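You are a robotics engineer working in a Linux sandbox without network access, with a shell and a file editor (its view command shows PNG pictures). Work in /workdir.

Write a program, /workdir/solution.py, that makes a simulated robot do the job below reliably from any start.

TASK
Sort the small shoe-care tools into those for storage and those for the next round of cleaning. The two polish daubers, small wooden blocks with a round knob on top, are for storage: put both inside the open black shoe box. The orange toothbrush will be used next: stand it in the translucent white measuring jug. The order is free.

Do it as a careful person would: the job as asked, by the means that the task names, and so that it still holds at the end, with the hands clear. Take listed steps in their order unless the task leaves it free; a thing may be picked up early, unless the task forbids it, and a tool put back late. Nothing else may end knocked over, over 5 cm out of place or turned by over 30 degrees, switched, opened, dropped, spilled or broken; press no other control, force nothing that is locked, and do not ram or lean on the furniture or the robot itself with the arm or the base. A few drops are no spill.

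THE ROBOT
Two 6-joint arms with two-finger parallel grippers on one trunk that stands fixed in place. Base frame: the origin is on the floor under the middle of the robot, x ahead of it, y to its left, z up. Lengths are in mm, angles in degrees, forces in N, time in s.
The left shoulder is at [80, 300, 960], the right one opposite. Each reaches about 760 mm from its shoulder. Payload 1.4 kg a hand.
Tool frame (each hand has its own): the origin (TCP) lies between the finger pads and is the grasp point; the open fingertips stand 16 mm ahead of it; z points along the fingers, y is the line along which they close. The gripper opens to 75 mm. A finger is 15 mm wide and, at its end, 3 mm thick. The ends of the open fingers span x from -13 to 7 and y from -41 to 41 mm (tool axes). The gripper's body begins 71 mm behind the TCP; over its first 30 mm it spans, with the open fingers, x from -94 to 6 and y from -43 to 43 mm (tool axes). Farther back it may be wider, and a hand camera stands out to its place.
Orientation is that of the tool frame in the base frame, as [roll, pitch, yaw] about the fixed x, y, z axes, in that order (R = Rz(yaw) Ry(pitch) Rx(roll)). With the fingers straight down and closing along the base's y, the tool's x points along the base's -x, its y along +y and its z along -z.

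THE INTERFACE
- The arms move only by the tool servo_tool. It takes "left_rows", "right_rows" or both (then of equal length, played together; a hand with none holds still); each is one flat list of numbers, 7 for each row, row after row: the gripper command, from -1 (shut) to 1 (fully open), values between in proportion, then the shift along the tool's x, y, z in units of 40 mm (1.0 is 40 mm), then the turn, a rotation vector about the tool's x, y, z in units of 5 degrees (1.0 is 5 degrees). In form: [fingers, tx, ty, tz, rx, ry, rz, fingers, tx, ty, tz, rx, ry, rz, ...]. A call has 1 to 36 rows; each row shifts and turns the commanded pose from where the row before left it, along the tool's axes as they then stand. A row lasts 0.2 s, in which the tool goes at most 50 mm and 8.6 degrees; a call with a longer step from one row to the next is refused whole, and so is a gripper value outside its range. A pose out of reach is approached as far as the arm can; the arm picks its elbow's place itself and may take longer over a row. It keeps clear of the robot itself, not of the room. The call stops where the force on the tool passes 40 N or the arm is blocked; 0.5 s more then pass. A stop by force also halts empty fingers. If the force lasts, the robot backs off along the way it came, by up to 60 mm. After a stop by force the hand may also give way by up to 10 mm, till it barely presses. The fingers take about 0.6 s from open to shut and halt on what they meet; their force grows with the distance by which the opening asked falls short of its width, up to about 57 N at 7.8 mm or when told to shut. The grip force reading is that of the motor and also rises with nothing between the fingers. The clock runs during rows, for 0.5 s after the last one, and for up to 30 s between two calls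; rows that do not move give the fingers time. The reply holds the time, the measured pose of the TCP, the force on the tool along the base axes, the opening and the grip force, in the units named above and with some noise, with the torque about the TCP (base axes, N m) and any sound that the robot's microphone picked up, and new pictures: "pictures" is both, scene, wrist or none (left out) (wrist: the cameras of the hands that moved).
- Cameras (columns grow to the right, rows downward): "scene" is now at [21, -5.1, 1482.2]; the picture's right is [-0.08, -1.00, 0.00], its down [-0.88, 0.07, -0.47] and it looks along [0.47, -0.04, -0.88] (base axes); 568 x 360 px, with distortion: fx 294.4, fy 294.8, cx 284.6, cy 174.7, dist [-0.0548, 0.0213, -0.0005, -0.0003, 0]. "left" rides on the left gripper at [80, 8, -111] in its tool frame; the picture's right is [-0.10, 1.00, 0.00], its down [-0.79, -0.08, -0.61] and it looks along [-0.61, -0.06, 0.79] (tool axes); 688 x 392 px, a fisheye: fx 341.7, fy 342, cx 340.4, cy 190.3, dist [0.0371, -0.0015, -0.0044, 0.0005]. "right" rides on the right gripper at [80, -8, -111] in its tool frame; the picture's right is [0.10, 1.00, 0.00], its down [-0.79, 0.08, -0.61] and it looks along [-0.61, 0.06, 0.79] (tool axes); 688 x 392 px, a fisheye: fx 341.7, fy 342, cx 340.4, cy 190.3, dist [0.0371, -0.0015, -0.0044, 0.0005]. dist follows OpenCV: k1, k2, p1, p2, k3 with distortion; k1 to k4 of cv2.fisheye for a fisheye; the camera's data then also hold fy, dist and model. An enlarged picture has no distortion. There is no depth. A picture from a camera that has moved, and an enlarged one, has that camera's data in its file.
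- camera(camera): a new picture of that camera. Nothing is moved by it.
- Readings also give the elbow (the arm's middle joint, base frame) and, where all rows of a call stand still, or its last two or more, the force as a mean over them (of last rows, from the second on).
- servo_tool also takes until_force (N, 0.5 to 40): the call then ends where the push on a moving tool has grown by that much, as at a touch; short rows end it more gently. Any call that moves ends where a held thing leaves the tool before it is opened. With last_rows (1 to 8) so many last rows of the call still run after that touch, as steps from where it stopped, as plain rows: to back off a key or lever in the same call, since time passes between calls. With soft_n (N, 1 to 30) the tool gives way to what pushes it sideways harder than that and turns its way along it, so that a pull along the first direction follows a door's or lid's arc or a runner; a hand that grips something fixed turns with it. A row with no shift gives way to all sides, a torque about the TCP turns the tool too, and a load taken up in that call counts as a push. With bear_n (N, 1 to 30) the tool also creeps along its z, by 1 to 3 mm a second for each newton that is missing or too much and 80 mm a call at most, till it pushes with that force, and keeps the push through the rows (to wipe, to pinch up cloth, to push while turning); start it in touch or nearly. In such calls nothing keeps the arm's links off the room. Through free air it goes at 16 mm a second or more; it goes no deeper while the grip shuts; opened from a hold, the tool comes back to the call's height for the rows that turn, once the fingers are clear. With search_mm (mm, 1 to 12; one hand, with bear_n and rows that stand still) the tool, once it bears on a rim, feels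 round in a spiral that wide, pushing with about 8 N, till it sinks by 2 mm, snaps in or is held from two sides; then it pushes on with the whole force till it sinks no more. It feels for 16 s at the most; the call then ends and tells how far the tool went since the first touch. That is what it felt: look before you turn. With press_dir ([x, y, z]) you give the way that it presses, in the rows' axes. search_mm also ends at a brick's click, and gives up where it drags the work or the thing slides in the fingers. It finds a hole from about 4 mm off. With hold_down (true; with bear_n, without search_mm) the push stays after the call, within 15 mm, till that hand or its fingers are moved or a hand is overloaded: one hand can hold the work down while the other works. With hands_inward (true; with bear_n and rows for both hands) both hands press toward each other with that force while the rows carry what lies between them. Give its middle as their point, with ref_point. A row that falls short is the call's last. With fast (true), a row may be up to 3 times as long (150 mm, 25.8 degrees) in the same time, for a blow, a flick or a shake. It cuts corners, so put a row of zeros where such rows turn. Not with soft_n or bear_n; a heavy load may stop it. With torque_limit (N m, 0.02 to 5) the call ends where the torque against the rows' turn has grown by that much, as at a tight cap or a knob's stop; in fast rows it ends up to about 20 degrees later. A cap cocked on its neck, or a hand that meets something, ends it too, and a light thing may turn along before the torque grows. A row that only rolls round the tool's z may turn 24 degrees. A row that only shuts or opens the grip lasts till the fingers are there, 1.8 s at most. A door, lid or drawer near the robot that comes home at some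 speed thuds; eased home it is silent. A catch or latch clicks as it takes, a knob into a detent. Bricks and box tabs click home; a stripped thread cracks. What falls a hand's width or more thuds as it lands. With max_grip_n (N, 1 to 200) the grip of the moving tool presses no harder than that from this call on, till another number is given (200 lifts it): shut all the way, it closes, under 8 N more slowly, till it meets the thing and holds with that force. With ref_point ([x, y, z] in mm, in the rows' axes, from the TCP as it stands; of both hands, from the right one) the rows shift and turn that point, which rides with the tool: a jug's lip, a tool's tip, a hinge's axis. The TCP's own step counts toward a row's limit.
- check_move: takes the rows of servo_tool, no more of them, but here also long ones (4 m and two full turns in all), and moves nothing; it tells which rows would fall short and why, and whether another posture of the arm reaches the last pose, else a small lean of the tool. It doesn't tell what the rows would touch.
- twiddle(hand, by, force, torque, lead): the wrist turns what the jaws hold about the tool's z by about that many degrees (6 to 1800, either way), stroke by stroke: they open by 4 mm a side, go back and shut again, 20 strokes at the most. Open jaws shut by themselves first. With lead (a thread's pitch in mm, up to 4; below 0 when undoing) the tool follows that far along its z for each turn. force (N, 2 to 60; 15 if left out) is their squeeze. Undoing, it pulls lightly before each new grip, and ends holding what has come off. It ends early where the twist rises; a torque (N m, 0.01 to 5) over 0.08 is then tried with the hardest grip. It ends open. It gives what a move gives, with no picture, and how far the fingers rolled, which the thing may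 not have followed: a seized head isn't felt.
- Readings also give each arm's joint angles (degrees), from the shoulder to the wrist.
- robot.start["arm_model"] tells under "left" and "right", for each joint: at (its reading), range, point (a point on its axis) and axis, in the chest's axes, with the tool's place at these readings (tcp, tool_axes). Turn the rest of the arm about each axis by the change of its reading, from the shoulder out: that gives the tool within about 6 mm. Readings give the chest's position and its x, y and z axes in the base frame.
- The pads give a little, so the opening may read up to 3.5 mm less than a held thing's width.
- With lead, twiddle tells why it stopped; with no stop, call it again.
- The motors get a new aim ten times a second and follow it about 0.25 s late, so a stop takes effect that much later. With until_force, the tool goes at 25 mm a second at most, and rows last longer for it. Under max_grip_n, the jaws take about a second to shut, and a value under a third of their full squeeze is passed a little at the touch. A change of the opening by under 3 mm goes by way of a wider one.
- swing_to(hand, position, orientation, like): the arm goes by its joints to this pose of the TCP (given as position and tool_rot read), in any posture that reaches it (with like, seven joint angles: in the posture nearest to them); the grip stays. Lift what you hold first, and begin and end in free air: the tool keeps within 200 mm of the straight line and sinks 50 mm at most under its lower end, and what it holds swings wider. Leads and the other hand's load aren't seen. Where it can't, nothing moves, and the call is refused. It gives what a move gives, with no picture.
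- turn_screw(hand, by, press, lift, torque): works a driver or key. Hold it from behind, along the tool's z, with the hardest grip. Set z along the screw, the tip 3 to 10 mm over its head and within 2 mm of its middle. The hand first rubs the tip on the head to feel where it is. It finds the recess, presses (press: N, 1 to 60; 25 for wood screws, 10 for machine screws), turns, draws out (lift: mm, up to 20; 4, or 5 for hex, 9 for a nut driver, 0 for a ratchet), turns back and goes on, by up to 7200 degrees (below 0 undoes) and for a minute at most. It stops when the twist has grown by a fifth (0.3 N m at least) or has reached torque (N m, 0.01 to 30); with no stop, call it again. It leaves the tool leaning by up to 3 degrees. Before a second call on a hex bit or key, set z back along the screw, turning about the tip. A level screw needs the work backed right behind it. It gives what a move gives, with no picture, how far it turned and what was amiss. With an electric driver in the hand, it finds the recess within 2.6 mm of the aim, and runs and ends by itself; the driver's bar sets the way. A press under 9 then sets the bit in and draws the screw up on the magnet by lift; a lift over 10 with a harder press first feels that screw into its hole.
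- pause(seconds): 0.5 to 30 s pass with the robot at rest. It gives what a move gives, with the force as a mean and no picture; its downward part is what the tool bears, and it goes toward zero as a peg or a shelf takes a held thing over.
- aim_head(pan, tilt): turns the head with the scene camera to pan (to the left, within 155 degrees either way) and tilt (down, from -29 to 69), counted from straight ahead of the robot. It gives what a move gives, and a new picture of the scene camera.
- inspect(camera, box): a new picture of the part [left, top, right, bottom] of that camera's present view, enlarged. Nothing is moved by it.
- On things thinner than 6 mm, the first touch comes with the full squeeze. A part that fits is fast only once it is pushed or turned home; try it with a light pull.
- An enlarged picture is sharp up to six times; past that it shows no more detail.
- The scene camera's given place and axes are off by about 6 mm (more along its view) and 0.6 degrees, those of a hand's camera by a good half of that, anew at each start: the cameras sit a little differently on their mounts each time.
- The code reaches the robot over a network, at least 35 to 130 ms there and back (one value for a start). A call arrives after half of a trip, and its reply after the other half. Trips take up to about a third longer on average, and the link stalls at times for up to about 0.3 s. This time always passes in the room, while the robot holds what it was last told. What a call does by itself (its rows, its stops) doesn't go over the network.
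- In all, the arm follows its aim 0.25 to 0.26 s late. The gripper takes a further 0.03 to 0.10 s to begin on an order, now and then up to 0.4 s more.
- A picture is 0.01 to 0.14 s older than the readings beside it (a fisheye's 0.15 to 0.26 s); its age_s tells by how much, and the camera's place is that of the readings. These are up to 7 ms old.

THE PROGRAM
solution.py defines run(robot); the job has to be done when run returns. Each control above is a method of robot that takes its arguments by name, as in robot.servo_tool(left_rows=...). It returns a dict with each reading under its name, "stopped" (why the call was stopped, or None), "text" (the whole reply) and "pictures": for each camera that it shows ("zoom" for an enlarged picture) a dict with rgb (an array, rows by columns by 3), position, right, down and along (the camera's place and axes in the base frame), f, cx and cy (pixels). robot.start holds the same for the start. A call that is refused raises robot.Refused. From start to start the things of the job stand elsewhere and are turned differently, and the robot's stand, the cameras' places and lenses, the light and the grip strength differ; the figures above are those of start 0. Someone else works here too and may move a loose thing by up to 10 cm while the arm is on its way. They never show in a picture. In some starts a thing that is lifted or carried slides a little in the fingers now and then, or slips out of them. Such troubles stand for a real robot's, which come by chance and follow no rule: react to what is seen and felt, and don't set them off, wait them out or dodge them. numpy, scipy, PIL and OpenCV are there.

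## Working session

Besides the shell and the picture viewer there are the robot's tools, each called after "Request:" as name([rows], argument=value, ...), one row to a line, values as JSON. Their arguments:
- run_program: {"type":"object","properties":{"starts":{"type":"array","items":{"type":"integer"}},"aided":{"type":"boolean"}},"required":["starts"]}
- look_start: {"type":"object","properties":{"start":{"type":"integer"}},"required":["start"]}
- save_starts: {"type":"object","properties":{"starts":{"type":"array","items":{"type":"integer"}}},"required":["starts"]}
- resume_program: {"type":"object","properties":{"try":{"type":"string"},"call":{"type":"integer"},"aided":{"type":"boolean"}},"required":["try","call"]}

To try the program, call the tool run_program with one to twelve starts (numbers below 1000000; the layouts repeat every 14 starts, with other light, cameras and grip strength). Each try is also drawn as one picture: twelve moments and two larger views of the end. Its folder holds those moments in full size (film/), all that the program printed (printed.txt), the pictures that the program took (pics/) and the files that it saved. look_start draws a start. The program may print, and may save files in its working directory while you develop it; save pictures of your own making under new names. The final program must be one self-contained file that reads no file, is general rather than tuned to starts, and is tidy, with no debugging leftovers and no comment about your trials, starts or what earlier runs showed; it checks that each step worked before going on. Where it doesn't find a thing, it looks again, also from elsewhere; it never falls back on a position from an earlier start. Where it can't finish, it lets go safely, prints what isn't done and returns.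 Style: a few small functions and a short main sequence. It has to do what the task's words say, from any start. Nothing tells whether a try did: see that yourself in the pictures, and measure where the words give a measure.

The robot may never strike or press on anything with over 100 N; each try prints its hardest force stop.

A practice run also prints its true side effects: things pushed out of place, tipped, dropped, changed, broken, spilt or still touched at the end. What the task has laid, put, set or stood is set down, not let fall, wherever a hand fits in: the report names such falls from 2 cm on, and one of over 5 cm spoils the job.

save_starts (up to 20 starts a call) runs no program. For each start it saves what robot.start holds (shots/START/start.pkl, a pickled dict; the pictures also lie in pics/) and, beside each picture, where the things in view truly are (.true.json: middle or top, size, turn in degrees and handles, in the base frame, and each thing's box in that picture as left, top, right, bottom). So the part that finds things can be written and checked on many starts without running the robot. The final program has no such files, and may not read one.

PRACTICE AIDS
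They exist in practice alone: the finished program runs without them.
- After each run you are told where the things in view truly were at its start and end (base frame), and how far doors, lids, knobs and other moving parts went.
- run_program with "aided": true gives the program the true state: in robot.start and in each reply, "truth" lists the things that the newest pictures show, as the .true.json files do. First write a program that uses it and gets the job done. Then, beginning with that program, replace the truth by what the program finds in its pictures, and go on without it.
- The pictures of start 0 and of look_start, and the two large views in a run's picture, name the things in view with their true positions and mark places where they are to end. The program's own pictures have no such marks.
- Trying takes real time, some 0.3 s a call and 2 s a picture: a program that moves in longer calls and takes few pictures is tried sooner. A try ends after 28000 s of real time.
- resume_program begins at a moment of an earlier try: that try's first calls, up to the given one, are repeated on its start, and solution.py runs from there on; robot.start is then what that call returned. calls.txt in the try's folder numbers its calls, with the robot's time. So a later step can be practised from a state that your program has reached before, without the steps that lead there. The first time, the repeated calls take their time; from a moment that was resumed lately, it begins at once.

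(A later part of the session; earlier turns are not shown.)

View /workdir/runs/076_start334/film.png

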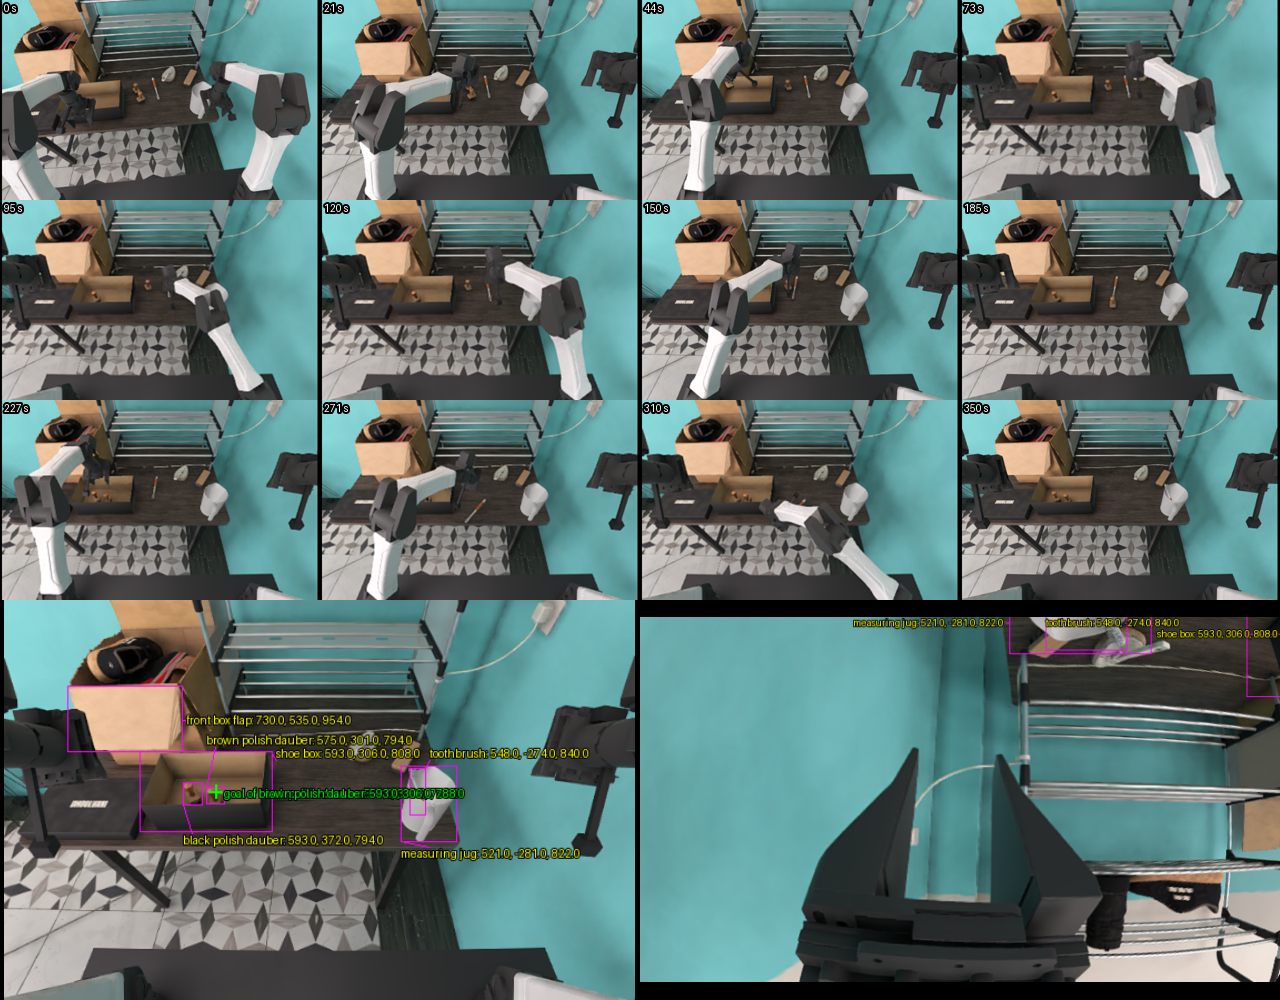

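View /workdir/runs/076_start343/film.png

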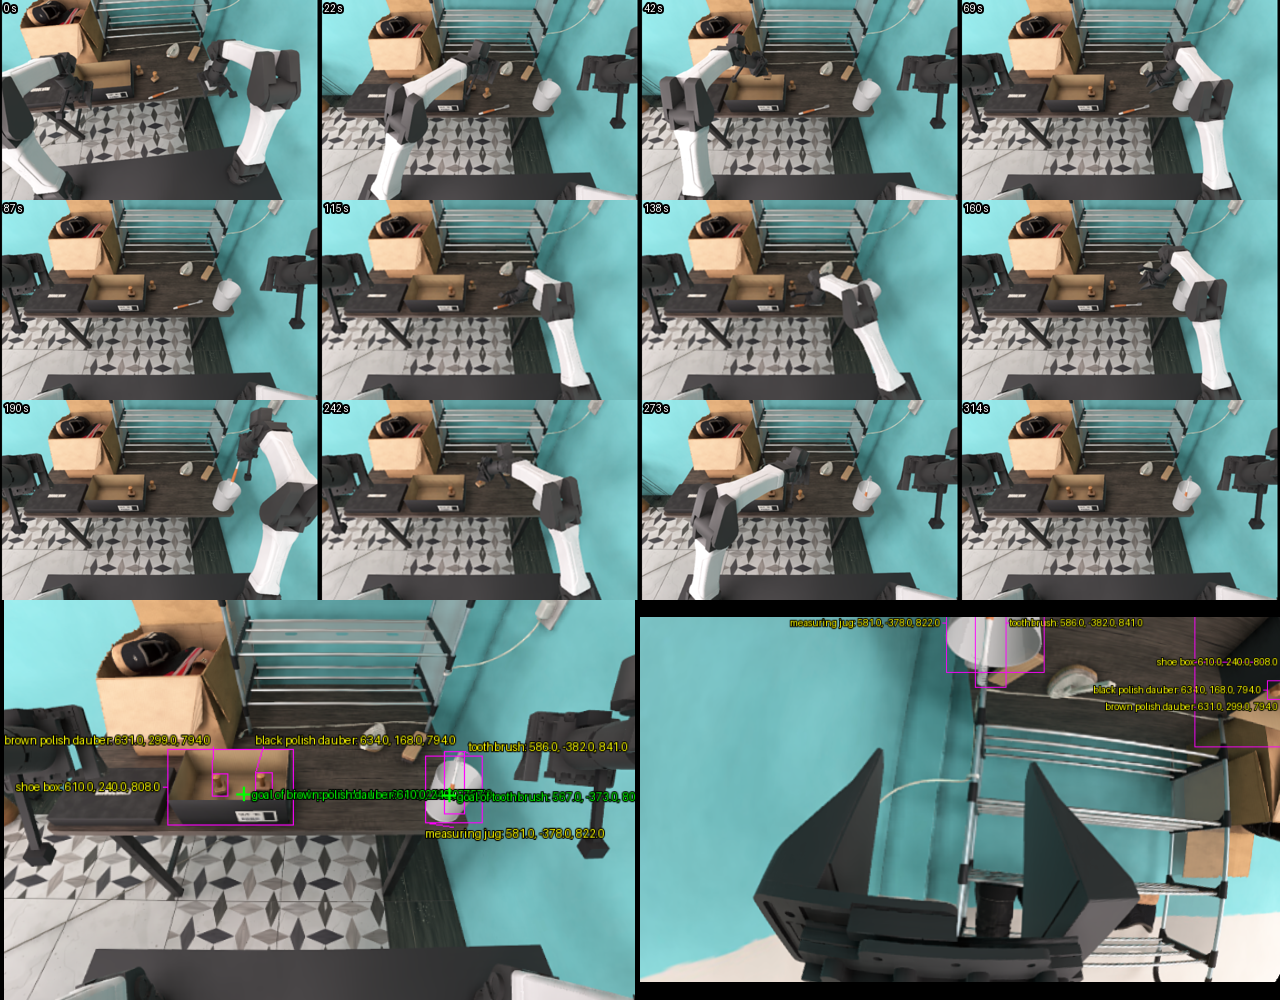

